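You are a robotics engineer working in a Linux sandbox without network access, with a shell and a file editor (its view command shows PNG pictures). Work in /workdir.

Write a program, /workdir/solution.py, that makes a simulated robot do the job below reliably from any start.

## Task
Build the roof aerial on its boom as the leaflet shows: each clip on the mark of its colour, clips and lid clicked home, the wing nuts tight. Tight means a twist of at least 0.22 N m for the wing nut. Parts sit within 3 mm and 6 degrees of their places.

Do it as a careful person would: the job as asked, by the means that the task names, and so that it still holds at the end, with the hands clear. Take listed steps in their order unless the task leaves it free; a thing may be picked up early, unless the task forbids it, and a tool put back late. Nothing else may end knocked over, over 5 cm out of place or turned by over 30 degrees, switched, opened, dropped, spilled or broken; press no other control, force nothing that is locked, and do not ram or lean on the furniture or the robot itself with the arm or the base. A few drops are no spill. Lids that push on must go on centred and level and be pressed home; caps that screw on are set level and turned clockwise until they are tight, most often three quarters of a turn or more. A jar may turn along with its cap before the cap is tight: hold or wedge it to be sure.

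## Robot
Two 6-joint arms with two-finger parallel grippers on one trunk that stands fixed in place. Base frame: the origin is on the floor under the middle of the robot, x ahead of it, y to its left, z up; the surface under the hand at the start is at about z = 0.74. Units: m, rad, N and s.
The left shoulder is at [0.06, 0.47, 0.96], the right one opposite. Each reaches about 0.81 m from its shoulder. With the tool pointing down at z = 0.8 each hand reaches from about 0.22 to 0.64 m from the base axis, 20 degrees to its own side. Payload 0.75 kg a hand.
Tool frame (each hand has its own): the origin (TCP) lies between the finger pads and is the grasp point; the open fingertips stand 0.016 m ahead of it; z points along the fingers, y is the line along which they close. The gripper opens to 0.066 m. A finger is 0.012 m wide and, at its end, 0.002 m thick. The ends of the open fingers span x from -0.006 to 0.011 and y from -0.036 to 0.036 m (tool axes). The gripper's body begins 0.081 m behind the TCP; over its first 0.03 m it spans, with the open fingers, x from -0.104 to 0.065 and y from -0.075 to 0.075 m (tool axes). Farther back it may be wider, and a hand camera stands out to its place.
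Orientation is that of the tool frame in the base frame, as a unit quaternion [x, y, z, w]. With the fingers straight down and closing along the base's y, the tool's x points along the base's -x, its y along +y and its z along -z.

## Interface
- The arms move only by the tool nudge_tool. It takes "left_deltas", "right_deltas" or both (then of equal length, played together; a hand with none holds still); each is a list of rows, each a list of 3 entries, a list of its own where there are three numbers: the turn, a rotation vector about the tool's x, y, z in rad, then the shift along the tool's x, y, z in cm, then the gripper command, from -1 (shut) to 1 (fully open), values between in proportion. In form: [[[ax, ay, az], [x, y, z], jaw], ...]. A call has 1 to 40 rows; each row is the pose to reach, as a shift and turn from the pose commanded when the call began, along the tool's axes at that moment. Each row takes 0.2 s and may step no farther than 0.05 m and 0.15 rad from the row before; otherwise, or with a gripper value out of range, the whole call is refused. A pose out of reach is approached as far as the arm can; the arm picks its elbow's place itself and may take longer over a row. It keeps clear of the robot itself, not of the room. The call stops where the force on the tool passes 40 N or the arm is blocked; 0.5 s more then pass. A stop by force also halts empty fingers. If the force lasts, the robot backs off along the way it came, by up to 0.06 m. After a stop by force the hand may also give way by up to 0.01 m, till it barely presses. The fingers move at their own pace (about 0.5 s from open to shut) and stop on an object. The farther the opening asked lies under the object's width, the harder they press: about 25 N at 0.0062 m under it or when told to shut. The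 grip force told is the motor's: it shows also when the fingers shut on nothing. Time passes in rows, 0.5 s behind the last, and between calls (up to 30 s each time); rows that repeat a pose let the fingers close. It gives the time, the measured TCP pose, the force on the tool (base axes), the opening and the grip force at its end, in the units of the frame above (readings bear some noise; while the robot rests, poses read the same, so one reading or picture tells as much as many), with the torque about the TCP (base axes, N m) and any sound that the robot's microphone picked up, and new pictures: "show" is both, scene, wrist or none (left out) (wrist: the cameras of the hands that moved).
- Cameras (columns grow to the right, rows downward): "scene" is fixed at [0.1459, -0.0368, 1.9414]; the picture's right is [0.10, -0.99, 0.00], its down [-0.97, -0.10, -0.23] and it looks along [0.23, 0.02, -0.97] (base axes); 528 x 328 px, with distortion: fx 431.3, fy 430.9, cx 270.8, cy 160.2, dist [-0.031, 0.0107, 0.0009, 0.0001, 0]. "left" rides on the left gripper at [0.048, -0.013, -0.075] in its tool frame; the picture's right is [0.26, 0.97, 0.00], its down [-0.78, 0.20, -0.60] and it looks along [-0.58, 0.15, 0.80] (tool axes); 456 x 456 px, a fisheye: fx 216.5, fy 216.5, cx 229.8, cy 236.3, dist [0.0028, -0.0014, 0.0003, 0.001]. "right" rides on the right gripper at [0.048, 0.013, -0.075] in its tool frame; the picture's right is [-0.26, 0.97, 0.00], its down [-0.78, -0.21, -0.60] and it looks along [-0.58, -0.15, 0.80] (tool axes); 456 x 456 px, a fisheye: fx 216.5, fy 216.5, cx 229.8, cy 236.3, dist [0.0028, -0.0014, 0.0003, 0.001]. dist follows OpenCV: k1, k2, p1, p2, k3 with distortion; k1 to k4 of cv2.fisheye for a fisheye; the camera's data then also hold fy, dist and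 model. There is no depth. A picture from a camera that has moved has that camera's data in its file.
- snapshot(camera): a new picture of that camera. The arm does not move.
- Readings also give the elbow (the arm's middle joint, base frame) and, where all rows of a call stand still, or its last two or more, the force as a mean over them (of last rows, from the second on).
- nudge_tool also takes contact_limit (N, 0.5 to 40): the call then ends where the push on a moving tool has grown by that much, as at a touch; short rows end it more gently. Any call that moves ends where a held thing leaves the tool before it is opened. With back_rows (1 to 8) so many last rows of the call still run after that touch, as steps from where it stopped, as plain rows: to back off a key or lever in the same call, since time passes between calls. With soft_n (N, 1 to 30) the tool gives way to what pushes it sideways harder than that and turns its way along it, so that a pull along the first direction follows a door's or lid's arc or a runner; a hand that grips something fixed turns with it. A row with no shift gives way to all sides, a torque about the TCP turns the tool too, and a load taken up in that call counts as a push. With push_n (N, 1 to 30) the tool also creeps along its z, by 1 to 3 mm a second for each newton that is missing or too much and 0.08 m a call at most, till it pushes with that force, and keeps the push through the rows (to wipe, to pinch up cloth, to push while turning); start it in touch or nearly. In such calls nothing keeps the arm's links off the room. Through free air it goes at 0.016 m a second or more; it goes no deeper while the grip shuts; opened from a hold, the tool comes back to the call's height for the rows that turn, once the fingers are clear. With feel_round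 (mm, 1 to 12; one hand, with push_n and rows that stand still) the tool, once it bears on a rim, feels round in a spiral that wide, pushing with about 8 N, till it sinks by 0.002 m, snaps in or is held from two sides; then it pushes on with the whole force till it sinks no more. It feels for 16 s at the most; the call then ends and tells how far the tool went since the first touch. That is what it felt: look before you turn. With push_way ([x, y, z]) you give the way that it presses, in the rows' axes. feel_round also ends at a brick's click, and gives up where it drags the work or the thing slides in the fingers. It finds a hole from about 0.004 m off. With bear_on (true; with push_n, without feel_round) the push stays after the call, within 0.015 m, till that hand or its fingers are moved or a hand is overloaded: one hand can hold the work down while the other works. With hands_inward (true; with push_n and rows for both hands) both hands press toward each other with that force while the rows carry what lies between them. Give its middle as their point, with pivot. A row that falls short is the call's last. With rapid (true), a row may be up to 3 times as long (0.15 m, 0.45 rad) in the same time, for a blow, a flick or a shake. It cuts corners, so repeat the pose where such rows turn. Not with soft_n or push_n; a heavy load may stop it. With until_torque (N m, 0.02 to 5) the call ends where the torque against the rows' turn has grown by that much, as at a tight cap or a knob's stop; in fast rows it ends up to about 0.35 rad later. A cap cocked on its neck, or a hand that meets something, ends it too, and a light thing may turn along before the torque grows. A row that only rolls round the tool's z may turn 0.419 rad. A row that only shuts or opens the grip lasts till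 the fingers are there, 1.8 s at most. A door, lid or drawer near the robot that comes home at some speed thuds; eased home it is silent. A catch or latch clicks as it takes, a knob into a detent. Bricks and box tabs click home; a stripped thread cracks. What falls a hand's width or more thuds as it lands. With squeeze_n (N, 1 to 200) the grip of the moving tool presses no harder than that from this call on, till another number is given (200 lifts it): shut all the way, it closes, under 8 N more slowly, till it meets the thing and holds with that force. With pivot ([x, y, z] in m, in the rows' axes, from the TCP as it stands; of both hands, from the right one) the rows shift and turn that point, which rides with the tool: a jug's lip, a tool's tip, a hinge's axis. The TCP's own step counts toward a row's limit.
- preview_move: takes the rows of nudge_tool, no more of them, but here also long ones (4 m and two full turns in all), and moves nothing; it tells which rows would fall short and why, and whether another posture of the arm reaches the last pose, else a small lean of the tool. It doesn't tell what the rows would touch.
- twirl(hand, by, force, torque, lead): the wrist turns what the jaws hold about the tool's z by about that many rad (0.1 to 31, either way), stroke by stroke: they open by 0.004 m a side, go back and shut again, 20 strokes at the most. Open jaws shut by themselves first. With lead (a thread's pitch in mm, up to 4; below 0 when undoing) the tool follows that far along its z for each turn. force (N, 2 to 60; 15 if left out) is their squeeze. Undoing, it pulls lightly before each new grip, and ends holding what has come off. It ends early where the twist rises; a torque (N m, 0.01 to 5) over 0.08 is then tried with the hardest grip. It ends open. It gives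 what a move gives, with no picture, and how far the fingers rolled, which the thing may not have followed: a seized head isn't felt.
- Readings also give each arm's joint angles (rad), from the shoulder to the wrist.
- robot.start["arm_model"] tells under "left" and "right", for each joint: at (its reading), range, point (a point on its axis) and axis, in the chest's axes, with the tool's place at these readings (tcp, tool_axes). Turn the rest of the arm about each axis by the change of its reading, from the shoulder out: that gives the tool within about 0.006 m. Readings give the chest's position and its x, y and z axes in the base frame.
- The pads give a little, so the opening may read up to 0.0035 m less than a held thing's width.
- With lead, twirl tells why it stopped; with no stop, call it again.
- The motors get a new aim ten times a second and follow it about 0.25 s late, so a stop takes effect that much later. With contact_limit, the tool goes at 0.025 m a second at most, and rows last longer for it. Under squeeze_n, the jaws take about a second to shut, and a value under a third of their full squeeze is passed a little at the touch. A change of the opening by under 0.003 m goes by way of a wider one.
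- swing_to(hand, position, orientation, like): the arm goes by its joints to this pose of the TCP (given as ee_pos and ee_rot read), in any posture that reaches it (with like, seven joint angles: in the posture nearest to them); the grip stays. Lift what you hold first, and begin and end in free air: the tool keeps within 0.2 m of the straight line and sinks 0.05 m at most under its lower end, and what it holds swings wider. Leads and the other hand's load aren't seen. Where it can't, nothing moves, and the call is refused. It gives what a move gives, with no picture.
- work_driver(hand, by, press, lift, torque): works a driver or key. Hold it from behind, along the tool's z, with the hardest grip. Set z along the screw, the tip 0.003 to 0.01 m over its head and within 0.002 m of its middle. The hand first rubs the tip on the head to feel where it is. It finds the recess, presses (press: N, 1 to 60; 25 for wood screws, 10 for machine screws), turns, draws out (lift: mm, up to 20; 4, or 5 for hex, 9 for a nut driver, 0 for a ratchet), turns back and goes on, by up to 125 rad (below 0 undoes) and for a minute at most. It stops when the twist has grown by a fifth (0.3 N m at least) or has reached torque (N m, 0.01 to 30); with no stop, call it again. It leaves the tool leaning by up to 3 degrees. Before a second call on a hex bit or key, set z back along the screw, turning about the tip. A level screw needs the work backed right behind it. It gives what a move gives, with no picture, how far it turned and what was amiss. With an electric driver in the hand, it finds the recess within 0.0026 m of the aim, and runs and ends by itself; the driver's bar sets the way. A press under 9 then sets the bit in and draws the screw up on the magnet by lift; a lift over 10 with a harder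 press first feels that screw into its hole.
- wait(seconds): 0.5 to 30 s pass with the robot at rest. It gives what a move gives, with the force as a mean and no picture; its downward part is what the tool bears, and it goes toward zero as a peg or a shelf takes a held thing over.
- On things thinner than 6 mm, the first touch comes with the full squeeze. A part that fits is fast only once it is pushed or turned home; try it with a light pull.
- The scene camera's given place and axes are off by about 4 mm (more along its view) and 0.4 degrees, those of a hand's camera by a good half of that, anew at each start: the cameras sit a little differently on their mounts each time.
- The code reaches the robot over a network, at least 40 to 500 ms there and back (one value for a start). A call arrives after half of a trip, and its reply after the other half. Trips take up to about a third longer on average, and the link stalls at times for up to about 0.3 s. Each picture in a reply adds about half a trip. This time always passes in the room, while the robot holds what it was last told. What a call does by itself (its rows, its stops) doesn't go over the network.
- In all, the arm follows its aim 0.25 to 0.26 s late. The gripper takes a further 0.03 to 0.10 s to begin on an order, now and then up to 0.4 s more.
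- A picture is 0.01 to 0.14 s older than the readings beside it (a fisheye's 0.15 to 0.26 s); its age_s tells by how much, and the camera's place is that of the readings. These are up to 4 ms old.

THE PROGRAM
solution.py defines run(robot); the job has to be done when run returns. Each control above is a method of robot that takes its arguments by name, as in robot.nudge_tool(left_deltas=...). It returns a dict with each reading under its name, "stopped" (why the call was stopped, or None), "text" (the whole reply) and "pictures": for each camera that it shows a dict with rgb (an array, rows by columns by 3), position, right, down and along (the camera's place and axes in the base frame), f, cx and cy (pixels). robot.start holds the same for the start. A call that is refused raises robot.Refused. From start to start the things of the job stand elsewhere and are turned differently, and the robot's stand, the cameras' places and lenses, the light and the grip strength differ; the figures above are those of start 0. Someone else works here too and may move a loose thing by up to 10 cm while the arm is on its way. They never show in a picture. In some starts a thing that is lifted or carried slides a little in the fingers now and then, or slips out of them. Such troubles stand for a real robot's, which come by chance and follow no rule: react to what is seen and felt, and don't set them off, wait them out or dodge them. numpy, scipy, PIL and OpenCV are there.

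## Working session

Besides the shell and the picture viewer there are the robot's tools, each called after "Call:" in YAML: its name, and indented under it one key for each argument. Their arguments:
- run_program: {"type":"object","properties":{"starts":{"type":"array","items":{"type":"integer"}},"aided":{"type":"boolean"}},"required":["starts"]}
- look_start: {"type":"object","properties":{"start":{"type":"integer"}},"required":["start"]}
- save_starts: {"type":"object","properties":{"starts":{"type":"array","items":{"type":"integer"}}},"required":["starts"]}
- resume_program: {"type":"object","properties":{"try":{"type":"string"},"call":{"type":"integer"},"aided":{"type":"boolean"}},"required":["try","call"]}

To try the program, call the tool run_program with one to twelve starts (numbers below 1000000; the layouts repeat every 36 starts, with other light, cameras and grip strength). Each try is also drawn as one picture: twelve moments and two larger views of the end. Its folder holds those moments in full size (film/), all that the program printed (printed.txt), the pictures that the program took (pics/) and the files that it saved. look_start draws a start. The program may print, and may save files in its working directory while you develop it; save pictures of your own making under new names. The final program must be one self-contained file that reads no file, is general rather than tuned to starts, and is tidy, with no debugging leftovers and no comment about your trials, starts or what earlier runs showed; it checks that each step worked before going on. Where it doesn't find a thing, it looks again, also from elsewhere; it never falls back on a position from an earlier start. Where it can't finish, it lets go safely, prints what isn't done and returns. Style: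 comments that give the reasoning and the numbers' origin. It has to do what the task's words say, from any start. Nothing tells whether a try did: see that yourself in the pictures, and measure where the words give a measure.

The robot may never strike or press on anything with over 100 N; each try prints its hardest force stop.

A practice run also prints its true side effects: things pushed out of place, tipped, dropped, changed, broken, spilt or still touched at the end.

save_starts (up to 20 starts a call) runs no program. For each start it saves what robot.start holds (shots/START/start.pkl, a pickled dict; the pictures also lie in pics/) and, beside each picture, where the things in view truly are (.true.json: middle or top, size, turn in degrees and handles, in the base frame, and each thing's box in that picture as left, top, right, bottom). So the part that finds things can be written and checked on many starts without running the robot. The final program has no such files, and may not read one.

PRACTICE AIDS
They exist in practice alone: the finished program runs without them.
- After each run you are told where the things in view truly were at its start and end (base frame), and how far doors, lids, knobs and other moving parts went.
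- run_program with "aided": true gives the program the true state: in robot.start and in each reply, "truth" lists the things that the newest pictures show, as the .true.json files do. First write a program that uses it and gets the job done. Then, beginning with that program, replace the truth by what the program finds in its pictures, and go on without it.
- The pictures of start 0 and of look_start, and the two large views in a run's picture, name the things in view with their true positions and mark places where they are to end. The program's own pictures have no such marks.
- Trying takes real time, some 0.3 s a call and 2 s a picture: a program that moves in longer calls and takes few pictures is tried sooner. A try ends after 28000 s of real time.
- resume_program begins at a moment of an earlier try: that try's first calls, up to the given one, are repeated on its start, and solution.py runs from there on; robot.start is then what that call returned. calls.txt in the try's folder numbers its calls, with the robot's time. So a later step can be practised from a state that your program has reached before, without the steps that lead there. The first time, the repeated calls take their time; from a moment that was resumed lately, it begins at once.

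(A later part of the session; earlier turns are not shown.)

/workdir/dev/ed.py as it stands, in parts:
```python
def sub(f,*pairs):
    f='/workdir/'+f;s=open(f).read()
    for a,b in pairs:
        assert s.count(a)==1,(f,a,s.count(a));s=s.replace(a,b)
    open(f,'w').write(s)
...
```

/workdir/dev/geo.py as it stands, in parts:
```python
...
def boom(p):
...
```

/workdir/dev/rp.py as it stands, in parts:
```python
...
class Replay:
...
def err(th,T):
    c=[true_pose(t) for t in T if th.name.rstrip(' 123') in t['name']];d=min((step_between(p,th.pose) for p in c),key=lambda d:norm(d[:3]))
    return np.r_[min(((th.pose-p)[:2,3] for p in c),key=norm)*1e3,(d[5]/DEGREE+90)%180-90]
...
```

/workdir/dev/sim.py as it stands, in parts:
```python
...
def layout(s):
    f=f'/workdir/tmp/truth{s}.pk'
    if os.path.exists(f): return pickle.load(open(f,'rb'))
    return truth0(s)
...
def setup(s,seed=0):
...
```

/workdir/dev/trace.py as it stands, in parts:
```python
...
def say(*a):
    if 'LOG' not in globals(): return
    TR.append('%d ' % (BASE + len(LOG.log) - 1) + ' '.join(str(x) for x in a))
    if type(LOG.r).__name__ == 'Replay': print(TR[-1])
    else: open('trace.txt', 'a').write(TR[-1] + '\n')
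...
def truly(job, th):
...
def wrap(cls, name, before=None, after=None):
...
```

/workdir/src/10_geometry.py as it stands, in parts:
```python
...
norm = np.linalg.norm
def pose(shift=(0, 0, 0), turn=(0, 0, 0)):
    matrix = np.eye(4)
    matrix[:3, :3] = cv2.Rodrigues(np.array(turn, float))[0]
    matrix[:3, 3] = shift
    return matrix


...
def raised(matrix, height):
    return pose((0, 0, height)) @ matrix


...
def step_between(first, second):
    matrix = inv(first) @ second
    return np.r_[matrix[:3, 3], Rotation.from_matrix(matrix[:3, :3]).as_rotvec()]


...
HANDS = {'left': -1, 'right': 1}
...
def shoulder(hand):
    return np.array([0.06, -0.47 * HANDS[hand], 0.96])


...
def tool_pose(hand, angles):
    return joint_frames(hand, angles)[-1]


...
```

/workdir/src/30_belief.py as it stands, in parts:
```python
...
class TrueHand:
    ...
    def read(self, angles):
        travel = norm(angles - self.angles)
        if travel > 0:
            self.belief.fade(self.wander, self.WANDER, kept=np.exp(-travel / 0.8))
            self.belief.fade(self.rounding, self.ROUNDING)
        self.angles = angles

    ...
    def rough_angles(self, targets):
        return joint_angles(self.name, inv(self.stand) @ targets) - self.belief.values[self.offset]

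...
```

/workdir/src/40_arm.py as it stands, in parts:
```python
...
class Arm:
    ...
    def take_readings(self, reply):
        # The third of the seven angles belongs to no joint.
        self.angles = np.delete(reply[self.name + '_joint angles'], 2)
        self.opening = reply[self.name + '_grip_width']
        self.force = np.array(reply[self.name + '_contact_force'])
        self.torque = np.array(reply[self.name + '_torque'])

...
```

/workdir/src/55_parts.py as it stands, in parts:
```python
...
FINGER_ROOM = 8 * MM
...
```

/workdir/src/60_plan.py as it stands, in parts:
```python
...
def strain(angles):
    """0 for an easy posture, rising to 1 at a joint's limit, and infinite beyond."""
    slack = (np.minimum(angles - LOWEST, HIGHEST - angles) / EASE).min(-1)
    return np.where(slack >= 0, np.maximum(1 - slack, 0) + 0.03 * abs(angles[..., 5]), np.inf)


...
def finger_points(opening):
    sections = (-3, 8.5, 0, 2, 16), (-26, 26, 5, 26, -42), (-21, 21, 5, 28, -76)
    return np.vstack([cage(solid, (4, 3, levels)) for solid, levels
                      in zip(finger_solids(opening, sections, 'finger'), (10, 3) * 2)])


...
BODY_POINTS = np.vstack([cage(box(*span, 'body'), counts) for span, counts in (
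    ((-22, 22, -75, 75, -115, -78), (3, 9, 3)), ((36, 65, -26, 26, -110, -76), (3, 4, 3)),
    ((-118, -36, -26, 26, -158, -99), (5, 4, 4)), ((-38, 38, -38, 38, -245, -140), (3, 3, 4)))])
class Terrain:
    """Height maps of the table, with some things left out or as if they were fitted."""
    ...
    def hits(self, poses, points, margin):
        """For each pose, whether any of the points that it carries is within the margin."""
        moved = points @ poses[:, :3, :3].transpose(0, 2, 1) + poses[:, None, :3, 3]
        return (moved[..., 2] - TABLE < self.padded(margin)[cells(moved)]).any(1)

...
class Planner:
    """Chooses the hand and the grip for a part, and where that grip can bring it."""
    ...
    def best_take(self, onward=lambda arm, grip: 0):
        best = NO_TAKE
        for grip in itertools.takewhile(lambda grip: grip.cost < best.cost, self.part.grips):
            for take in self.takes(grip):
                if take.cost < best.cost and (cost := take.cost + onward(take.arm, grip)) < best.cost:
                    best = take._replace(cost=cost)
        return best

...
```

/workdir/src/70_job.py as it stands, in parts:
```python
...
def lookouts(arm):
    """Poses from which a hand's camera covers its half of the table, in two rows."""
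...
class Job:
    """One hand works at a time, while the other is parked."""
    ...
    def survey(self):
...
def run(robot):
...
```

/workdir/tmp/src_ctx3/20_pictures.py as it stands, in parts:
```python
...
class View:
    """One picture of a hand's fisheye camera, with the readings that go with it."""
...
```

```bash
cd /workdir && cat dev/trace.py dev/logwrap.py dev/mk.sh dev/sim.py dev/ed.py dev/rp.py dev/t1.py
```

```text
# ---- dev only: trace
TR = []
def say(*a):
    if 'LOG' not in globals(): return
    TR.append('%d ' % (BASE + len(LOG.log) - 1) + ' '.join(str(x) for x in a))
    if type(LOG.r).__name__ == 'Replay': print(TR[-1])
    else: open('trace.txt', 'a').write(TR[-1] + '\n')
BASE = 0
def truly(job, th):
    if 'LOG' not in globals(): return
    T = LOG.log[-1][2].get('truth') or []
    c = apply(th.pose, (th.shape.low + th.shape.high) / 2)
    t = min((t for t in T if t['name'].endswith(th.name.rstrip(' 123'))), key=lambda t: norm(t['centre'] - c), default=None)
    b = next((t for t in LOG.truth if 'boom' in t['name']), None)
    if not t or not b: return ''
    e = apply(inv(job.room.boom.pose), c); r = apply(inv(true_pose(b)), np.array(t['centre']))
    return 'true %s %s/%s err %s %.0f/%.0f' % ((r * 1e3).round(), t['yaw'], t['tilt'], (e - r) * 1e3, (np.arctan2(th.pose[1, 0], th.pose[0, 0]) / DEGREE - t['yaw']) % 180 - 90, np.arccos(min(1, th.pose[2, 2])) / DEGREE)
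def wrap(cls, name, before=None, after=None):
    f = getattr(cls, name)
    def g(*a, **k):
        if before: before(*a, **k)
        try: r = f(*a, **k)
        except (Setback, DeadEnd) as e:
            if name in ('move', 'build'): say('!!!', name, e)
            raise
        if after: after(r, *a, **k)
        return r
    setattr(cls, name, g)
FITS = {}
def save(j, *a):
    if type(LOG.r).__name__ == 'Replay': return
    def plain(f): return dict(carrier=f.carrier and ('boom' if f.carrier is j.room.boom else 'hand'), anchor=f.anchor, found=f.found, fitted=getattr(f, 'fitted', 0))
    pickle.dump(dict(values=j.room.belief.values, cov=j.room.belief.covariance, things=[plain(t) for t in [j.room.boom] + j.room.parts], arm=j.arms.index(j.arm),
        maps=zlib.compress(pickle.dumps((j.room.bench, j.room.standing, j.room.overhanging))), arms=[({k: getattr(a, k) for k in ('angles', 'ways', 'asked_opening', 'opening', 'wood_hues')}, a.camera.anchor) for a in j.arms]), open('state%d.pk' % (BASE + len(LOG.log) - 1), 'wb'))
def load(j, S):
    j.room.belief.values, j.room.belief.covariance = S['values'], S['cov']; j.arm = j.arms[S['arm']]
    j.room.bench, j.room.standing, j.room.overhanging = pickle.loads(zlib.decompress(S['maps']))
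    for t, d in zip([j.room.boom] + j.room.parts, S['things']): t.__dict__.update(d); t.carrier = d['carrier'] and j.room.boom
    for a, (d, c) in zip(j.arms, S['arms']): a.__dict__.update(d); a.camera.anchor = c; a.hand.angles = a.angles
import zlib
wrap(Room, "observe", after=lambda r, *a, **k: FITS.update(r))
wrap(Room, 'find', after=lambda r, room, th, v: (not r or len(v) < 16) and say('find', th.name, r, r and th.pose[:3, 3] * 1e3))
wrap(Job, 'next_move', before=save)
wrap(Job, 'build')
wrap(Job, 'move', before=lambda j, p, t, c: say('== t%.0f' % LOG.last('clock'), p.name, t.arm.name, 'tilt %.0f w%.0f firm %d slide %d cost %.1f' % (np.degrees(np.arccos(-t.grip.pose[2, 2])), t.grip.width * 1e3, t.grip.firm, len(t.way_out), t.cost)))
wrap(Job, 'look', after=lambda r, j, p, d: say('  look' if r else '  BADLOOK', 'held' if j.arm.held else 'free', 'w%.1f' % (j.arm.opening * 1e3), 'boom %.2f part %.2f %.2f' % (FITS[j.room.boom].support, FITS[p].support, FITS[p].contrast), truly(j, p), 'off %s' % (np.array(j.off_seat(p)) / (MM, MM, DEGREE)) if j.off_seat(p)[0] < .02 else ''))
wrap(Job, 'press', after=lambda r, j, p: say('  press', r, 'click', j.arm.clicked, 'Fz', [o[j.arm.name + '_contact_force'][2] for n, k, o in LOG.log[-6:] if n == 'nudge_tool'], np.array(j.off_seat(p)) / (MM, MM, DEGREE)))
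wrap(Job, 'screw', after=lambda r, j, p: say('  tight', [o[j.arm.name + '_torque'][2] for n, k, o in LOG.log[-8:]]))
wrap(Arm, 'play', after=lambda r, a, *x, **k: (r['stopped'] or r.get('heard')) and say('  *', r.get('heard'), (r['stopped'] or '')[:80]))


# ---- dev only
import pickle, time, traceback
np.set_printoptions(suppress=True, precision=1, linewidth=200)
class Logged:
    def __init__(s, robot):
        s.r = robot; s.start = robot.start; s.Refused = robot.Refused; s.log = [('start', {}, dict(robot.start))]; s.truth = list(robot.start.get('truth', []))
    def last(s, key): return next(o[key] for _, _, o in s.log[::-1] if key in o)
    def __getattr__(s, name):
        def f(**kw):
            o = getattr(s.r, name)(**kw); s.log.append((name, kw, dict(o)))
            if o.get('pictures'):
                for t in o.get('truth', []):
                    c = [k for k, x in enumerate(s.truth) if x['name'] == t['name']]
                    d = [norm(np.subtract(s.truth[k]['centre'], t['centre'])) for k in c]
                    if not c or t['name'] == 'wing nut' and len(c) < 3 and min(d) > .01: s.truth.append(t)
                    else: s.truth[c[int(np.argmin(d))]] = t
            return o
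        return f
def true_pose(t): return pose((t['centre'][0], t['centre'][1], TABLE if 'boom' in t['name'] else t['centre'][2] - t['size'][2] / 2), (0, 0, np.radians(t['yaw'] + 90)))
_run = run
def run(robot):
    global LOG
    LOG = Logged(robot); t0 = time.process_time(); w0 = time.time()
    try: _run(LOG)
    except Exception: print(traceback.format_exc()[-600:])
    finally:
        if type(robot).__name__ != 'Replay': pickle.dump(LOG.log, open('log.pkl', 'wb'))
        print('calls', len(LOG.log), 'pics', sum(len(o.get('pictures') or ()) for _, _, o in LOG.log), 'cpu %.0f' % (time.process_time() - t0), 'wall %.0f' % (time.time() - w0))
#!/bin/bash
# mk.sh [experiment]: dev build with logging
cd /workdir; cat src/[0-9]*.py $(for f in "$@"; do echo dev/$f.py; done) dev/logwrap.py > solution.py; python3 -c "import ast;ast.parse(open('solution.py').read())"
"""Ideal kinematic dry run of the planner on true layouts."""
from rp import *
import os
def layout(s):
    f=f'/workdir/tmp/truth{s}.pk'
    if os.path.exists(f): return pickle.load(open(f,'rb'))
    return truth0(s)
class Fake:
    def __init__(s): s.start=pickle.load(open('/workdir/shots/0/start.pkl','rb'))
def follow(a,W,pace=0):
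    if np.isnan(W).any(): raise Setback('out of reach')
    a.angles=np.array(W[-1]);a.hand.read(a.angles)
def set_opening(a,o): a.asked_opening=min(o,.066);a.opening=a.asked_opening or a.grip.width
Arm.follow=follow;Arm.set_opening=set_opening
Arm.lower=lambda a,f:a.slide(raised(a.hand.pose,.01-f))
def seek(j,p):
    up=p.pose[2,:3];ax=int(abs(up[0])>abs(up[1]));a=5*round(np.degrees(np.arctan2(-up[0] if ax else up[1],up[2]))/5);q=p.pose@inv(p.leaning(ax,a));q[2,3]=TABLE;r=p.tips_to(ax,a);p.lay(q@p.leaning(ax,r));p.found=True;OUT.append('(%d:%d>%d)'%(ax,a,r))
Job.seek=seek
Job.look=lambda *a:True;Job.press=lambda *a:True
Job.screw=lambda j,n:0
OUT=[]
_route=Terrain.route
def route(t,a,g):
    r=_route(t,a,g);W=[a.angles]+r;P=np.array([a.hand.pose_at(q) for x,y in zip(W,W[1:]) for q in np.linspace(x,y,int(norm((x-y)*SWEEP)/.005)+2)])
    h=t.hits_hand(P,a.opening,0)
    if a.held:h|=t.hits(P@a.held.local,a.held.cloud,0)
    if h.any(): OUT.append('ROUTEHIT%s/%d'%(np.flatnonzero(h)[[0,-1]],len(h)))
    return r
Terrain.route=route
_move=Job.move
def move(j,p,take,ch):
    OUT.append('%s:%s%d%s%s'%(p.name[:3] if 'nut' not in p.name else 'n'+p.name[-1],take.arm.name[0].upper(),round(np.degrees(np.arccos(-take.grip.pose[2,2]))),'' if take.grip.firm else 'w%d'%round(take.grip.width*1e3),'s%d'%len(take.way_out) if len(take.way_out) else ''));_move(j,p,take,ch)
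    if not p.fitted: OUT[-1]+='>'
Job.move=move
def setup(s,seed=0):
    T=[t for t in layout(s) if 'size' in t];job=Job(Fake());room=job.room
    b=[t for t in T if 'boom' in t['name']]
    if not b: return None
    bx,by=b[0]['centre'][:2];rest=list(T)
    for th in [room.boom]+room.parts:
        t=next((t for t in rest if t['name'].endswith(th.name.rstrip(' 123'))),None)
        if t: rest.remove(t);p=true_pose(t);p[2,3]=TABLE;th.put(None,p,doubt(1,1));th.found=True
        else: th.fitted=th.found=True
    cov=np.ones(GRID.shape[:2],np.float32);L=[t for t in T if 'leaf' in t['name'] and t['centre'][1]<by+.3]
    def rect(c,yaw,x0,x1,hy): q=(GRID-c)@about_z(yaw)[:2,:2];return (q[...,0]>x0)&(q[...,0]<x1)&(abs(q[...,1])<hy)
    if L: m=rect(L[0]['centre'][:2],np.radians(L[0]['yaw']+90),-.0775,1,.21)
    else:
        tk=room.taken(.012);m=next(m for dx in (.16,.175,.19,.21,.25,.3) for dy in (0,.03,-.03,.06,-.06,.09) if not((m:=rect((bx+dx,by+dy),0,0,1,.21))&tk).any())
    cov[m|rect((bx+.274,by+.58),0,-.0775,1,.21)|rect((bx,by+.66),0,-.047,.1,.08)|(GRID[...,0]>bx+.36)]=0
    for p in room.parts:p.found=not p.fitted
    solution.plan_view=lambda *a:cov;room.chart([]);room.parts=[p for p in room.parts if p.found];job.survey=lambda:None
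    for a in job.arms:a.follow([a.hand.angles_for(parking(a))])
    if seed:
        rng=np.random.default_rng(seed)
        for p in rng.permutation([p for p in room.parts if p.found])[:5]:
            free=(widened(Terrain(room,[p]).tall,.008)==0)&room.bench
            for _ in range(30):
                a=rng.uniform(0,7);q=pose(rng.uniform(.04,.1)*np.array([np.cos(a),np.sin(a),0]))@p.pose@about_z(rng.normal(0,.4))
                if free[cells(apply(q,p.cloud))].all() and min(norm(q[:2,3]-shoulder(h)[:2]) for h in HANDS)<.72: p.put(None,q,doubt(1,1));break
    return job
if __name__=='__main__':
    for s in map(int,sys.argv[1:]):
        job=setup(s%36,s//36);OUT.clear();t0=time.time()
        if not job: continue
        try: job.build();r='ok'
        except (DeadEnd,Setback) as e: r='FAIL %s'%e
        print(s,r,'%ds'%(time.time()-t0),len(OUT),' '.join(o for o in OUT if os.environ.get('V') or o[-2:] not in('L0','R0')),flush=True)
def sub(f,*pairs):
    f='/workdir/'+f;s=open(f).read()
    for a,b in pairs:
        assert s.count(a)==1,(f,a,s.count(a));s=s.replace(a,b)
    open(f,'w').write(s)
def between(f,a,b,new):
    f='/workdir/'+f;s=open(f).read();i=s.index(a);j=s.index(b,i) if b else len(s);open(f,'w').write(s[:i]+new+s[j:])
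import os;os.environ['OPENBLAS_NUM_THREADS']='1'
import sys,json;sys.path[:0]=['/workdir','/workdir/dev']
import solution
from solution import *
from cam import things as truth0
class Replay:
    class Refused(Exception): pass
    def __init__(s,run): s.L=pickle.load(open(f'/workdir/runs/{run}/log.pkl','rb'));s.start=s.L[0][2];s.i=0
    def __getattr__(s,name):
        def f(**kw):
            s.i+=1;assert s.L[s.i][0]==name,(s.i,name,s.L[s.i][0]);return s.L[s.i][2]
        return f
def err(th,T):
    c=[true_pose(t) for t in T if th.name.rstrip(' 123') in t['name']];d=min((step_between(p,th.pose) for p in c),key=lambda d:norm(d[:3]))
    return np.r_[min(((th.pose-p)[:2,3] for p in c),key=norm)*1e3,(d[5]/DEGREE+90)%180-90]
def draw(view,fits,k=2,roi=None):
    im=cv2.resize((255*(np.clip(view.rgb[...,::-1],0,255)/255.)**.7).astype(np.uint8),None,fx=k,fy=k,interpolation=cv2.INTER_CUBIC)
    for f in fits:
        if hasattr(f,'outline'):
            for x,y in f.outline.pixels(f.place): cv2.circle(im,(int(((x+.5)*k-.5)*8),int(((y+.5)*k-.5)*8)),5,(0,255,0) if f.good else (0,0,255),-1,cv2.LINE_AA,3)
    return im if roi is None else im[roi[1]*k:roi[3]*k,roi[0]*k:roi[2]*k]
def sheet(ims,cols,name='a.png'):
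    ims=list(ims)
    while len(ims)%cols: ims.append(np.zeros_like(ims[0]))
    cv2.imwrite('/workdir/tmp/'+name,np.vstack([np.hstack(ims[i:i+cols]) for i in range(0,len(ims),cols)]))
from rp import *
def perceive(run):
    robot=Replay(run);T={}
    for n,k,o in robot.L:
        for t in o.get('truth',[]): T[t['name'],tuple(np.round(t['centre'],2))]=t
    T=list(T.values()) or truth0(int(run.split('start')[1])%36)
    belief=Belief();arms=[Arm(robot,h,belief) for h in HANDS];V=[]
    for n,k,o in robot.L[1:]:
        if n=='snapshot':
            (h,p),=o['pictures'].items()
            if h!='scene':V.append(View(arms[h=='right'],p))
        else:
            for a in arms:a.take_readings(o);a.hand.read(a.angles)
    parts=[Thing(belief,c+' director',director_solids(c)) for c in COLOURS]+[Thing(belief,n,globals()[n+'_solids']()) for n in('reflector','dipole','saddle','strap','lid','nut','nut','nut')]
    room=Room(belief,parts)
    for v in V: room.observe_fingers(v)
    b=room.boom
    C=[next(room.likely_places(b,[v],GRID[50:300,200:700],8*MM),(0,None)) for v in V if abs(camera_pose(v)[1,3])<.22];s,p=max(C,key=lambda c:c[0]);b.put(None,p,doubt((20,20,.1),(.05,.05,4)));b.found=True
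    F=[room.observe(v,[b])[b] for v in sorted(V,key=lambda v:norm((camera_pose(v)-p)[:3,3]))]
    for th in parts: room.find(th,V)
    e=err(b,T);print(run,'boom %.2f'%s,e,''.join('+' if f.good else '-' for f in F),[(th.name,th.found,err(th,T)-e) for th in parts if not th.found or (abs(err(th,T)-e)>(2.5,2.5,5)).any()],flush=True)
    for a in arms:a.robot=None
    pickle.dump((room,arms,V,T),open(f'/workdir/tmp/{run}.pk','wb'))
if __name__=='__main__':
    for r in sys.argv[1:]: perceive(r)
```

```bash
cd /workdir/dev && python3 - <<'E'
from ed import *
sub('dev/trace.py',
("""wrap(Room, 'find', after=lambda r, room, th, v: (not r or len(v) < 16) and say('find', th.name, r, r and th.pose[:3, 3] * 1e3))""",
 """wrap(Room, 'find', after=lambda r, room, th, v, *x: (not r or len(v) < 16) and say('find', th.name, r, len(v), th.pose[:3, 3] * 1e3, 'tilt %.0f' % np.degrees(np.arccos(min(1, th.pose[2, 2])))))
wrap(Job, 'seek', before=lambda j, p: say('seek', p.name), after=lambda r, j, p: say('  sought', truly(j, p)))
wrap(Job, 'free_hand', before=lambda j: say('free_hand', j.arm.held and j.arm.held.name))
wrap(Arm, 'roll', after=lambda r, a, ang, *x, **k: ang > 0 and say('  roll %.2f w%.1f at %.2f tz %.2f Fz %.0f z %.1f' % (ang, a.opening * 1e3, a.rolled, a.torque[2], a.force[2], a.hand.pose[2, 3] * 1e3)))"""),
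("""wrap(Arm, 'play', after=lambda r, a, *x, **k: (r['stopped'] or r.get('heard')) and say('  *', r.get('heard'), (r['stopped'] or '')[:80]))""",
 """wrap(Arm, 'play', after=lambda r, a, *x, **k: (r or LOG.log[-1][2].get('heard')) and say('  *', LOG.log[-1][2].get('heard'), (r or '')[:80]))"""),
("""len(t.way_out), t.cost)))""","""len(t.way_out), t.cost), 'seat' if c.seat is not None else 'table %s lean %.0f' % (c.place[:2, 3] * 1e3, np.degrees(np.arccos(min(1, c.place[2, 2]))))))"""))
E
cat > t1.py <<'E'
from rp import *
def views_of(run,job):
    V=[];arms=job.arms
    for n,k,o in arms[0].robot.L[1:]:
        if n=='snapshot':
            (h,p),=o['pictures'].items()
            if h!='scene':V.append(View(arms[h=='right'],p));V[-1].truth=o.get('truth',[])
        else:
            for a in arms:a.take_readings(o);a.hand.read(a.angles)
        if len(V)==16: break
    return V
def perceive(run):
    robot=Replay(run);job=Job(robot);room=job.room;V=views_of(run,job);T={}
    for v in V:
        for t in v.truth: T[t['name'],tuple(np.round(t['centre'],2))]=t
    T=list(T.values()) or truth0(int(run.split('start')[1])%36)
    it=iter(V);job.view_from=lambda *a:next(it)
    for a in job.arms:a.follow=lambda *a:0
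    t0=time.time();job.survey();b=room.boom
    def er(th):
        try: return err(th,T)-e
        except ValueError: return np.zeros(3)
    e=err(b,T);print(run,'%.0fs'%(time.time()-t0),e,[(th.name,th.found,er(th)) for th in room.parts if not th.found or (abs(er(th))>(2.5,2.5,5)).any()],flush=True)
    return job,V,T
if __name__=='__main__':
    for r in sys.argv[1:]: perceive(r)
E
./mk.sh; ls ../runs | tr '\n' ' '; (python3 t1.py 019_start{36..41} 021_start{37,51} > ../tmp/o1 2>&1 &  python3 t1.py 019_start{42..47} 021_start{52,59} > ../tmp/o2 2>&1; wait); cat ../tmp/o1 ../tmp/o2
```

```text
002_start1 004_start0 005_start0 005_start36 006_start0 007_start0 008_start11 008_start13 008_start17 008_start2 008_start22 008_start28 008_start33 008_start5 009_start11 009_start17 009_start2 009_start33 010_start0 011_start0 012_start0 013_start0 014_start0 015_start0 016_start0 017_start0 018_start0 019_start36 019_start37 019_start38 019_start39 019_start40 019_start41 019_start42 019_start43 019_start44 019_start45 019_start46 019_start47 020_start38 021_start37 021_start51 021_start52 021_start59 022_start36 022_start37 022_start39 022_start40 022_start41 022_start43 023_start36 023_start37 Traceback (most recent call last):
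  File "/workdir/dev/t1.py", line 26, in <module>
    for r in sys.argv[1:]: perceive(r)
                           ~~~~~~~~^^^
  File "/workdir/dev/t1.py", line 19, in perceive
    t0=time.time();job.survey();b=room.boom
                   ~~~~~~~~~~^^
  File "/workdir/solution.py", line 1527, in survey
    views.append(self.view_from(arm, pose((shift, -shift, 0)) @ place))
                 ~~~~~~~~~~~~~~^^^^^^^^^^^^^^^^^^^^^^^^^^^^^^^^^^^^^^^
  File "/workdir/dev/t1.py", line 17, in <lambda>
    it=iter(V);job.view_from=lambda *a:next(it)
                                       ~~~~^^^^
StopIteration
Traceback (most recent call last):
  File "/workdir/dev/t1.py", line 26, in <module>
    for r in sys.argv[1:]: perceive(r)
                           ~~~~~~~~^^^
  File "/workdir/dev/t1.py", line 19, in perceive
    t0=time.time();job.survey();b=room.boom
                   ~~~~~~~~~~^^
  File "/workdir/solution.py", line 1527, in survey
    views.append(self.view_from(arm, pose((shift, -shift, 0)) @ place))
                 ~~~~~~~~~~~~~~^^^^^^^^^^^^^^^^^^^^^^^^^^^^^^^^^^^^^^^
  File "/workdir/dev/t1.py", line 17, in <lambda>
    it=iter(V);job.view_from=lambda *a:next(it)
                                       ~~~~^^^^
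StopIteration
```

```bash
cd /workdir/dev && python3 - <<'E'
from t1 import *
for run in ('019_start36','021_start37'):
    robot=Replay(run);job=Job(robot);V=views_of(run,job);print(len(V),[ (v.arm.name[0],tuple((tool_pose(v.arm.name,v.angles)[:2,3]*100).round().astype(int).tolist())) for v in V])
print([len(lookouts(a)) for a in job.arms])
E
```

```text
14 [('l', (36, 60)), ('l', (36, 44)), ('l', (36, 28)), ('l', (36, 12)), ('l', (53, 12)), ('l', (53, 28)), ('l', (53, 44)), ('l', (53, 60)), ('r', (36, -44)), ('r', (36, -28)), ('r', (36, -12)), ('r', (53, -12)), ('r', (53, -28)), ('r', (53, -44))]
16 [('l', (36, 60)), ('l', (36, 44)), ('l', (36, 28)), ('l', (36, 12)), ('l', (45, 12)), ('l', (53, 12)), ('l', (53, 28)), ('l', (53, 44)), ('l', (53, 60)), ('r', (36, -44)), ('r', (36, -28)), ('r', (36, -12)), ('r', (45, -12)), ('r', (53, -12)), ('r', (53, -28)), ('r', (53, -44))]
[9, 7]
```

```bash
cd /workdir/dev && python3 - <<'E'
from ed import *
sub('dev/t1.py',("it=iter(V);","it=iter(V);solution.lookouts=lambda a:[np.eye(4) for v in V if v.arm is a];"))
E
(python3 t1.py 019_start{36..41} 021_start{37,51} > ../tmp/o1 2>&1 &  python3 t1.py 019_start{42..47} 021_start{52,59} > ../tmp/o2 2>&1; wait); cat ../tmp/o1 ../tmp/o2
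```

```text
Still running in the background as job /tmp/bash_jobs.1000/fe04c8cd48e8 (pid 5064).
```

```bash
cd /workdir; cat tmp/o1 tmp/o2
```

```text
019_start36 70s [-6.2  0.1 -0.2] [('strap', np.True_, array([ 2.7, -0.7,  0.2]))]
019_start37 66s [-0.5  4.2  0.4] [('dipole', np.True_, array([-3.1, -1.3, -0.4])), ('reflector', np.True_, array([-3.5, -0.7,  0.2]))]
019_start38 72s [-9.1  2.   0.2] [('red director', np.True_, array([ 3. ,  0.4, -0.3])), ('orange director', np.True_, array([2.6, 0.2, 0.2])), ('green director', np.True_, array([ 3.4, -0.2,  0.1])), ('white director', np.True_, array([ 2.9, -0.2,  0.3]))]
019_start39 71s [-13.1   2.7   0.4] [('red director', np.True_, array([ 3. ,  1.4, -0.6])), ('orange director', np.True_, array([3.4, 0.9, 0. ])), ('yellow director', np.True_, array([ 3.1,  1.5, -0.3])), ('dipole', np.True_, array([-3.1, -0.9, -0.3])), ('strap', np.True_, array([-2.5, -0.3, -0.4]))]
019_start40 69s [-14.6   3.    0.2] [('dipole', np.True_, array([ 0.2, -3.9, -0.2])), ('strap', np.True_, array([ 2.6, -4.1, -0.5])), ('wing nut 3', np.True_, array([-1.1, -4.9, -0.1]))]
019_start41 66s [-12.1   1.2   0.1] []
021_start37 86s [-1.7  4.4  0.4] [('orange director', np.True_, array([ 3.3, -1.5, -0.1])), ('yellow director', np.True_, array([3. , 0.5, 0.3])), ('green director', np.True_, array([ 3.2, -0.8,  0. ])), ('purple director', np.True_, array([ 3.2,  0.9, -0.1])), ('reflector', np.True_, array([-3.2, -1.1,  0.3]))]
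019_start42 71s [-2.6 -1.4 -0.2] [('strap', np.True_, array([4.5, 0.5, 0.4])), ('wing nut 2', np.True_, array([ 3.3,  0. , -0.3]))]
019_start43 68s [-5.1 -6.1 -0.8] [('orange director', np.True_, array([-3.8,  2.4, -0.4])), ('yellow director', np.True_, array([-4.7, -1. ,  0.2])), ('green director', np.True_, array([-6.9, -1.9,  0.3])), ('blue director', np.True_, array([-4.1,  0.3, -0. ])), ('purple director', np.True_, array([-2.6, -0.8, -0.3])), ('white director', np.True_, array([-4. ,  1.5,  0.1])), ('dipole', np.True_, array([ 6.1, -0.5,  0. ])), ('saddle', np.True_, array([ 6.6, -0.2, -0.1])), ('reflector', np.True_, array([ 4.3, -0.9,  0.1])), ('strap', np.True_, array([ 8.2, -2.5, -0.5])), ('wing nut 2', np.True_, array([ 4.1, -1.3, -0.5]))]
019_start44 72s [-0.4  2.8  0.2] []
019_start45 70s [-11.   -0.7  -0.1] [('strap', np.True_, array([ 2.6, -1. , -0.3]))]
019_start46 68s [-5.2  1.7 -0. ] []
019_start47 65s [-2.3 -4.5 -0.2] []
021_start52 85s [-4.6 -5.9 -0.7] [('red director', np.True_, array([-5.4,  0.5,  0.4])), ('orange director', np.True_, array([-2.9,  1.9, -0.5])), ('yellow director', np.True_, array([-4.8, -0.7, -0.2])), ('green director', np.True_, array([-4.4,  1.6,  0.1])), ('blue director', np.True_, array([-7.6, -0.9,  0.5])), ('purple director', np.True_, array([-5. ,  0.9, -0.9])), ('white director', np.True_, array([-5.3, -1.9, -0.9])), ('dipole', np.True_, array([5.8, 0.6, 0.6])), ('lid', np.True_, array([ 2.8, -1.7,  0.2])), ('saddle', np.True_, array([7.3, 1.1, 0.4])), ('reflector', np.True_, array([ 4.7, -0.1, -0.1])), ('strap', np.True_, array([ 6.7, -1.1, -0.1])), ('wing nut 3', np.True_, array([ 3.7, -3. , -0.2]))]
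```

```bash
cd /workdir/dev; sleep 60; tail -n 1 ../tmp/o1 ../tmp/o2 | cut -c1-600; (timeout 400 python3 sim.py 0 1 3 > ../tmp/o3 2>&1 & timeout 400 python3 sim.py 2 14 > ../tmp/o4 2>&1; wait); cat ../tmp/o3 ../tmp/o4
```

```text
==> ../tmp/o1 <==
021_start51 90s [-5.2 -1.8 -0.1] []

==> ../tmp/o2 <==
021_start59 89s [-4.9 -4.  -0.5] [('red director', np.True_, array([-3.8,  0.5, -0.6])), ('yellow director', np.True_, array([-3.4, -1.8,  0.1])), ('green director', np.True_, array([-3. ,  1.2,  0.4])), ('white director', np.True_, array([-4.6, -0.3, -0.3])), ('dipole', np.True_, array([ 5.1, -1. , -0.2])), ('saddle', np.True_, array([ 4.1, -1.5, -0.2])), ('reflector', np.True_, array([ 4. , -0.4,  0.1])), ('strap', np.True_, array([ 6. , -2.5, -0.3])), ('wing nut 1', np.True_, array([ 4.9, -1.4, -0.3])), ('wing nut 3', np.False_, array([ 326.9, -424. ,   -7.5]))]
0 FAIL no hand gets at the wing nut 2 75s 18 red:R0> red:L10 ora:R30 yel:R20 gre:R20w8s4> gre:R10 blu:R20 lid:L10> n1:L20w15>
1 ok 99s 20 red:R20 blu:R18w8> whi:R20 lid:R20w9> ora:R10w8> n3:L0w33> n2:L10w15>
3 ok 134s 19 yel:R10 blu:R0s4 pur:R20w8> whi:R0w8s5> n1:L20w33> red:R20 n3:L30w15> str:L10
2 FAIL no hand gets at the blue director 93s 10 red:R0> red:L10 gre:R30 pur:R10 n1:L0> ora:R10> ora:L20 yel:R30w8> yel:L30
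14 ok 97s 20 red:R40 yel:R20 ora:R30 pur:R33w8s11> gre:R10 blu:R10w8> pur:R10s5 whi:R25w8s4> lid:L0> dip:L20 lid:L20 ref:L30 n2:L30w15>
```

```bash
cd /workdir/dev; cat > q1.py <<'E'
from sim import *
s=int(sys.argv[1]);job=setup(s%36,s//36);room=job.room
print('boom',room.boom.pose[:2,3]*1e3)
for p in room.parts:
    pl=Planner(room,job.arms,p);t=pl.best_take();t2=Planner(room,job.arms,p,room.parts).best_take()
    print(p.name,p.pose[:2,3]*1e3,'%.0f'%np.degrees(np.arctan2(p.pose[1,0],p.pose[0,0])),'d %.0f'%(1e3*min(norm(p.pose[:2,3]-shoulder(h)[:2]) for h in HANDS)),'take %.1f alone %.1f'%(t.cost,t2.cost))
T=Terrain(room);im=np.clip(np.sqrt(T.tall/.3)*255,0,255).astype(np.uint8)[::-1,::-1]
cv2.imwrite('/workdir/tmp/a.png',cv2.resize(cv2.applyColorMap(im,cv2.COLORMAP_JET),None,fx=1.5,fy=1.5,interpolation=cv2.INTER_NEAREST))
E
python3 q1.py 0
```

```text
boom [485.  60.]
red director [ 552. -362.] 87 d 504 take 0.0 alone 0.0
orange director [ 327. -193.] 79 d 385 take 0.0 alone 0.0
yellow director [ 658. -227.] -166 d 645 take 0.1 alone 0.1
green director [ 557. -101.] -61 d 619 take 0.6 alone 0.6
blue director [ 675. -367.] 144 d 624 take 0.1 alone 0.1
purple director [ 397. -181.] -92 d 444 take 0.0 alone 0.0
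white director [ 452. -434.] -148 d 394 take 0.0 alone 0.0
dipole [525. 422.] 6 d 467 take 0.0 alone 0.0
lid [568. 160.] -41 d 595 take 0.0 alone 0.0
saddle [536. 501.] 85 d 477 take 0.0 alone 0.0
reflector [340. 206.] 75 d 385 take 0.0 alone 0.0
strap [400. 517.] -79 d 343 take 0.0 alone 0.0
wing nut 1 [425. 250.] -148 d 426 take 0.0 alone 0.0
wing nut 2 [709. 360.] 54 d 658 take inf alone inf
wing nut 3 [607. 555.] 137 d 554 take 0.1 alone 0.1
```

View /workdir/tmp/a.png

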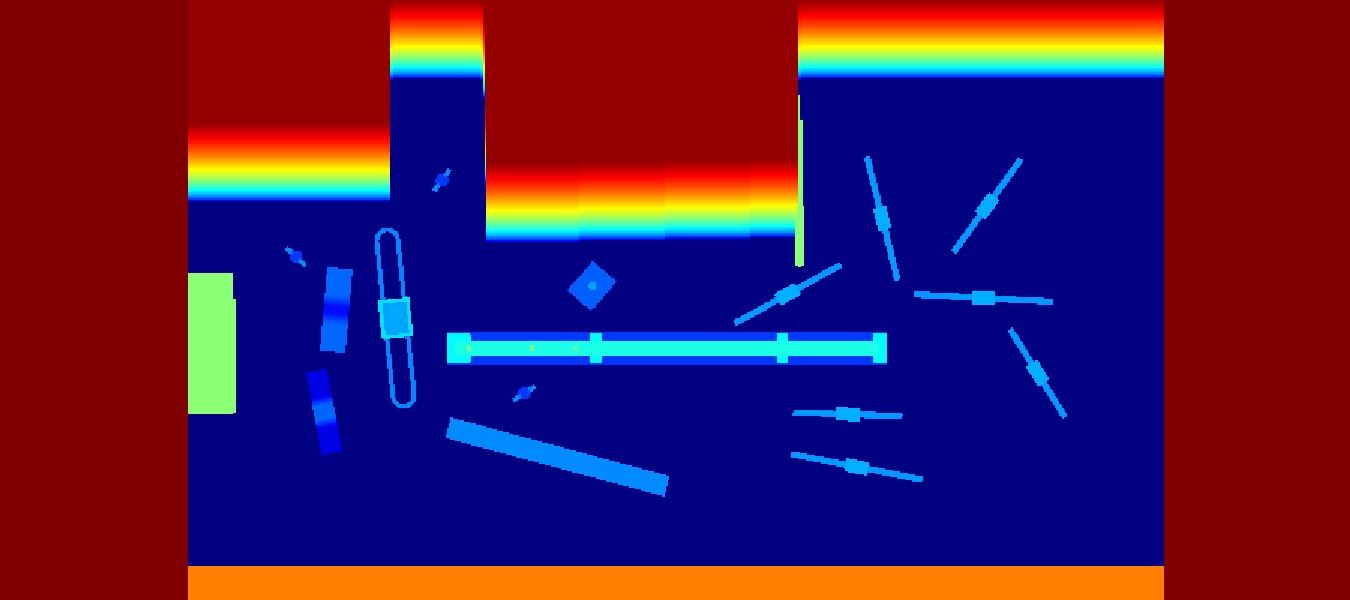

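```bash
cd /workdir/dev; python3 q1.py 2
```

```text
boom [535. 110.]
red director [ 532. -306.] 87 d 500 take 0.0 alone 0.0
orange director [ 379. -264.] -86 d 380 take 0.0 alone 0.0
yellow director [ 733. -315.] -99 d 691 take 0.7 alone 0.7
green director [ 431. -309.] 86 d 404 take 0.0 alone 0.0
blue director [613.  -5.] -176 d 723 take inf alone inf
purple director [ 489. -255.] 93 d 480 take 0.0 alone 0.0
white director [ 628. -331.] 114 d 585 take 0.1 alone 0.1
dipole [451. 357.] 71 d 407 take 0.0 alone 0.0
lid [658. 116.] 72 d 695 take 1.0 alone 1.0
saddle [551. 605.] -4 d 509 take 0.0 alone 0.0
reflector [597. 276.] -90 d 571 take 0.0 alone 0.0
strap [719. 379.] -110 d 665 take 0.1 alone 0.1
wing nut 1 [463.  53.] -29 d 580 take 0.0 alone 0.0
wing nut 2 [458. 203.] -134 d 479 take 0.0 alone 0.0
wing nut 3 [552. 454.] 174 d 492 take 0.0 alone 0.0
```

View /workdir/tmp/a.png

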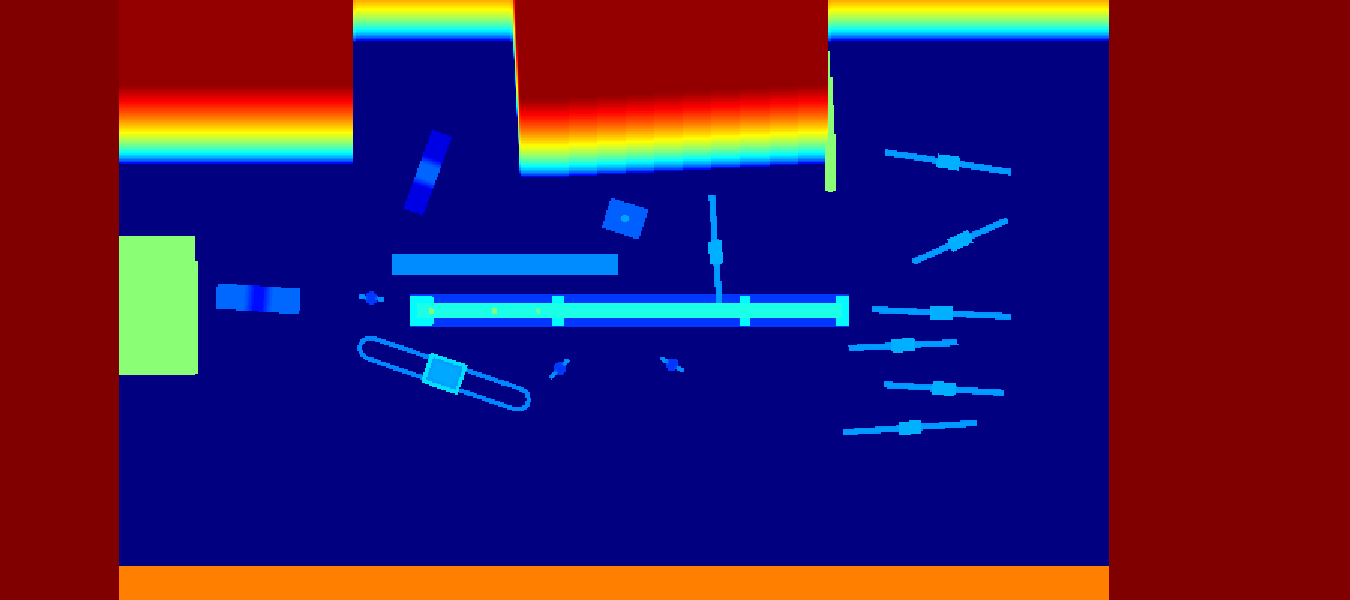

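```bash
cd /workdir/dev; cat > q2.py <<'E'
from sim import *
s=int(sys.argv[1]);job=setup(s%36,s//36);room=job.room;p=next(p for p in room.parts if sys.argv[2] in p.name)
pl=Planner(room,job.arms,p)
for w in pl.ways_out: print('way',len(w),(w[-1]-w[0])[:2,3]*1e3,step_between(w[0],w[-1])[5].round(2))
G=p.grips+eval(sys.argv[3]) if len(sys.argv)>3 else p.grips
for i,g in enumerate(G):
  for a in job.arms:
    P=(p.pose@g.pose)[None]
    st=[strain(a.hand.rough_angles(raised(P,u)))[0] for u in(0,.045)]
    if P[0,2,2]<-.4 and np.isfinite(st).all(): print(i>=len(p.grips),a.name,g.width,g.pose[:3,3]*1e3,P[0,:3,2]*100,'%.2f'%max(st),'F' if pl.terrain.hits(P,finger_points(round(g.width+FINGER_ROOM,3)),.002) else '-','B' if pl.terrain.hits(P,BODY_POINTS,.01) else '-')
E
python3 q2.py 2 blue | head -70
```

```text
way 5 [20. -0.] 0.6
way 5 [19.3  5.2] 0.6
way 5 [19.3 -5.2] 0.6
way 6 [ 7.8 29. ] 0.6
way 6 [15. 26.] -0.6
way 6 [ 15. -26.] -0.6
False right 0.008 [58.   2.2 32.3] [ 48.8  18.5 -85.3] 0.07 F -
False right 0.008 [54.5  2.5 34.3] [ 48.8  18.5 -85.3] 0.03 F -
False right 0.008 [55.2  6.6 31.4] [ 22.4  50.  -83.7] 0.08 F B
False left 0.008 [55.2 -6.6 31.4] [ 29.2 -46.4 -83.7] 0.07 F -
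False left 0.008 [51.3 -7.1 32.3] [ 29.2 -46.4 -83.7] 0.23 F -
False right 0.008 [51.3  7.1 32.3] [ 22.4  50.  -83.7] 0.01 F B
False right 0.008 [36.   4.3 31.8] [ 47.8  33.  -81.4] 0.07 F -
False right 0.008 [58.   4.3 31.8] [ 47.8  33.  -81.4] 0.07 F -
False left 0.008 [58.  -4.3 31.8] [ 51.9 -26.1 -81.4] 0.06 F -
False right 0.008 [32.5  5.  33.6] [ 47.8  33.  -81.4] 0.03 F -
False left 0.008 [54.5 -5.  33.6] [ 51.9 -26.1 -81.4] 0.04 F -
False right 0.008 [54.5  5.  33.6] [ 47.8  33.  -81.4] 0.03 F -
False right 0.008 [36.   6.3 30.8] [ 46.9  46.7 -75. ] 0.07 F B
False left 0.008 [36.  -6.3 30.8] [ 52.9 -39.7 -75. ] 0.06 F B
False left 0.008 [32.5 -7.3 32.6] [ 52.9 -39.7 -75. ] 0.03 F B
False right 0.008 [32.5  7.3 32.6] [ 46.9  46.7 -75. ] 0.02 F B
False right 0.008 [58.   6.3 30.8] [ 46.9  46.7 -75. ] 0.38 F B
False left 0.008 [58.  -6.3 30.8] [ 52.9 -39.7 -75. ] 0.06 F -
False left 0.008 [54.5 -7.3 32.6] [ 52.9 -39.7 -75. ] 0.04 F -
False right 0.008 [54.5  7.3 32.6] [ 46.9  46.7 -75. ] 0.24 F B
False left 0.008 [33.2 -8.5 30.1] [ 30.1 -60.1 -74. ] 0.49 F B
False left 0.008 [29.3 -9.1 30.9] [ 30.1 -60.1 -74. ] 0.71 F B
False left 0.008 [55.2 -8.5 30.1] [ 30.1 -60.1 -74. ] 0.16 F B
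False left 0.008 [51.3 -9.1 30.9] [ 30.1 -60.1 -74. ] 0.01 F B
False right 0.008 [51.3  9.1 30.9] [ 21.5  63.7 -74. ] 0.01 F B
False right 0.008 [32.5  9.3 31.1] [ 46.   59.  -66.3] 0.66 F B
False left 0.008 [ 29.3 -10.9  29.1] [ 31.  -72.  -62.1] 0.10 F B
False right 0.008 [29.3 10.9 29.1] [ 20.7  75.6 -62.1] 0.87 F B
False left 0.008 [ 51.3 -10.9  29.1] [ 31.  -72.  -62.1] 0.00 F B
False right 0.008 [51.3 10.9 29.1] [ 20.7  75.6 -62.1] 0.01 F B
False right 0.008 [36.   9.6 28. ] [ 45.3  69.7 -55.7] 0.47 F B
False right 0.008 [32.5 11.1 29.3] [ 45.3  69.7 -55.7] 0.38 F B
False right 0.008 [58.   9.6 28. ] [ 45.3  69.7 -55.7] 0.61 F B
False right 0.008 [54.5 11.1 29.3] [ 45.3  69.7 -55.7] 0.52 F B
False left 0.008 [ 33.2 -11.4  26.6] [ 31.7 -81.6 -48.3] 0.44 F B
False left 0.008 [ 29.3 -12.3  27.1] [ 31.7 -81.6 -48.3] 0.58 F B
False right 0.008 [55.2 11.4 26.6] [ 20.   85.3 -48.3] 0.08 F B
False left 0.008 [ 55.2 -11.4  26.6] [ 31.7 -81.6 -48.3] 0.21 F B
False left 0.008 [ 51.3 -12.3  27.1] [ 31.7 -81.6 -48.3] 0.12 F B
False right 0.008 [51.3 12.3 27.1] [ 20.   85.3 -48.3] 0.02 F B
False right 0.008 [36.  10.8 26.3] [ 44.6  78.3 -43.3] 0.62 F B
False right 0.008 [58.  10.8 26.3] [ 44.6  78.3 -43.3] 0.80 F B
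False left 0.008 [ 32.5 -12.6  27.3] [ 55.1 -71.3 -43.3] 1.03 F B
False right 0.008 [32.5 12.6 27.3] [ 44.6  78.3 -43.3] 0.55 F B
False right 0.008 [54.5 12.6 27.3] [ 44.6  78.3 -43.3] 0.74 F B
```

```bash
cd /workdir/dev; python3 q2.py 0 "nut 2" "grips([(0,0,9)],[60,70,80,100,110,120],15,.4)+grips([(0,0,15)],[-20,20],33,.4)" | grep -e '- -'; echo; python3 q2.py 2 blue "grips([(22,0,20)],[0],8,.5,range(-50,51,5),range(-40,41,5),pads=(2,0,12.5))+grips([(0,0,21),(6,0,21)],[-30,-20,-10,10,20,30],19,1)" | grep -e '- -'
```

```text
(no output)
```

```bash
cd /workdir/dev; python3 q2.py 0 "nut 2" "grips([(0,0,9)],[50,60,70,80,100,110,120,130],15,.4)+grips([(0,0,15)],[-20,20],33,.4)" | head -50; python3 - <<'E'
from sim import *
for s in (0,1,2,3,4,5):
    print([(t['name'],t['centre'],t.get('size'),t.get('yaw')) for t in layout(s) if 'leaf' in t['name'] or 'boom' in t['name']])
E
```

```text
way 1 [0. 0.] -0.0
False left 0.015 [ 0.   6.7 19.4] [ 40.5 -29.4 -86.6] 0.07 - B
False left 0.015 [ 0.   3.3 21.4] [ 40.5 -29.4 -86.6] 0.02 - B
False left 0.015 [ 0.   8.  18.5] [ 52.  -37.8 -76.6] 0.06 - B
False left 0.015 [ 0.   4.9 21. ] [ 52.  -37.8 -76.6] 0.03 - B
False left 0.015 [ 0.   8.9 17.1] [ 62.  -45.  -64.3] 0.05 - B
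False left 0.015 [ 0.   6.4 20.2] [ 62.  -45.  -64.3] 0.05 - B
True left 0.015 [ 2.7  7.5 18.5] [ 35.9 -53.3 -76.6] 0.30 F B
True left 0.015 [ 3.1  8.4 17.1] [ 42.8 -63.5 -64.3] 0.19 F B
True left 0.015 [ 2.2  6.  20.2] [ 42.8 -63.5 -64.3] 0.16 F B
True left 0.015 [ 1.7  4.6 21. ] [ 35.9 -53.3 -76.6] 0.37 F B
True left 0.015 [ 1.2  6.6 19.4] [ 34.7 -36.  -86.6] 0.07 - B
True left 0.015 [ 1.4  7.8 18.5] [ 44.7 -46.2 -76.6] 0.06 - B
True left 0.015 [ 1.6  8.8 17.1] [ 53.2 -55.1 -64.3] 0.05 F B
True left 0.015 [ 1.1  6.3 20.2] [ 53.2 -55.1 -64.3] 0.05 - B
True left 0.015 [ 0.9  4.8 21. ] [ 44.7 -46.2 -76.6] 0.04 - B
True left 0.015 [ 0.6  3.2 21.4] [ 34.7 -36.  -86.6] 0.03 - B
True left 0.015 [-0.9  5.2 19.7] [ 30.7 -15.  -94. ] 0.71 - B
True left 0.015 [-1.2  6.6 19.4] [ 44.9 -21.9 -86.6] 0.08 - B
True left 0.015 [-1.4  7.8 18.5] [ 57.8 -28.2 -76.6] 0.07 - B
True left 0.015 [-1.6  8.8 17.1] [ 68.9 -33.6 -64.3] 0.54 - B
True left 0.015 [-1.1  6.3 20.2] [ 68.9 -33.6 -64.3] 0.55 - B
True left 0.015 [-0.9  4.8 21. ] [ 57.8 -28.2 -76.6] 0.03 - B
True left 0.015 [-0.6  3.2 21.4] [ 44.9 -21.9 -86.6] 0.02 - B
True left 0.015 [-2.7  7.5 18.5] [ 61.8 -17.7 -76.6] 0.68 - B
True left 0.015 [-1.7  4.6 21. ] [ 61.8 -17.7 -76.6] 0.50 - B
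True left 0.015 [-1.1  3.1 21.4] [ 48.1 -13.8 -86.6] 0.01 - B
True left 0.015 [-0.5  1.4 21.1] [ 32.9  -9.4 -94. ] 0.72 - B
True left 0.015 [-2.4  4.2 21. ] [ 63.9  -6.7 -76.6] 0.61 - B
True left 0.015 [-1.6  2.8 21.4] [ 49.7  -5.2 -86.6] 0.00 - B
True left 0.015 [-0.8  1.3 21.1] [ 34.   -3.6 -94. ] 0.66 - B
True left 0.015 [-3.4  4.1 19.7] [ 34.1   2.4 -94. ] 0.66 - B
True left 0.015 [-4.3  5.2 19.4] [ 49.9   3.5 -86.6] 0.08 - B
True left 0.015 [-5.1  6.1 18.5] [ 64.1   4.5 -76.6] 0.12 - B
True left 0.015 [-5.8  6.9 17.1] [ 76.4   5.3 -64.3] 0.90 - B
True left 0.015 [-4.1  4.9 20.2] [ 76.4   5.3 -64.3] 0.92 - B
True left 0.015 [-3.1  3.8 21. ] [ 64.1   4.5 -76.6] 0.02 - B
True left 0.015 [-2.1  2.5 21.4] [ 49.9   3.5 -86.6] 0.01 - B
True left 0.033 [-6.   2.2 26.2] [ 63.5  42.8 -64.3] 0.05 F B
True left 0.033 [-4.6  1.7 27. ] [ 53.3  35.9 -76.6] 0.04 F B
True left 0.033 [-3.1  1.1 27.4] [ 41.5  28.  -86.6] 0.98 F B
True left 0.033 [-6.3  2.3 25.4] [ 41.5  28.  -86.6] 0.74 F B
True left 0.033 [-7.5  2.7 24.5] [ 53.3  35.9 -76.6] 0.06 F B
True left 0.033 [-8.4  3.1 23.1] [ 63.5  42.8 -64.3] 0.05 F B
[('aerial boom', [0.485, 0.06, 0.792], [0.564, 0.018, 0.045], -90.0), ('leaflet', [0.707, 0.092, 0.882], [0.42, 0.155, 0.283], -89.0)]
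[('aerial boom', [0.435, 0.01, 0.792], [0.564, 0.018, 0.045], -90.0), ('leaflet', [0.673, 0.097, 0.882], [0.42, 0.155, 0.283], -89.0), ('leaflet', [0.709, 0.59, 0.882], [0.42, 0.155, 0.283], -90.0)]
[('aerial boom', [0.535, 0.11, 0.792], [0.564, 0.018, 0.045], -90.0), ('leaflet', [0.799, 0.05, 0.882], [0.42, 0.155, 0.283], -87.0)]
[('aerial boom', [0.435, 0.01, 0.792], [0.564, 0.018, 0.045], -90.0), ('leaflet', [0.683, 0.022, 0.882], [0.42, 0.155, 0.283], -91.0), ('leaflet', [0.709, 0.59, 0.882], [0.42, 0.155, 0.283], -90.0)]
[('aerial boom', [0.485, 0.01, 0.792], [0.564, 0.018, 0.045], -90.0)]
[('aerial boom', [0.435, 0.06, 0.792], [0.564, 0.018, 0.045], -90.0), ('leaflet', [0.696, 0.094, 0.882], [0.42, 0.155, 0.283], -87.0), ('leaflet', [0.709, 0.64, 0.882], [0.42, 0.155, 0.283], -90.0)]
```

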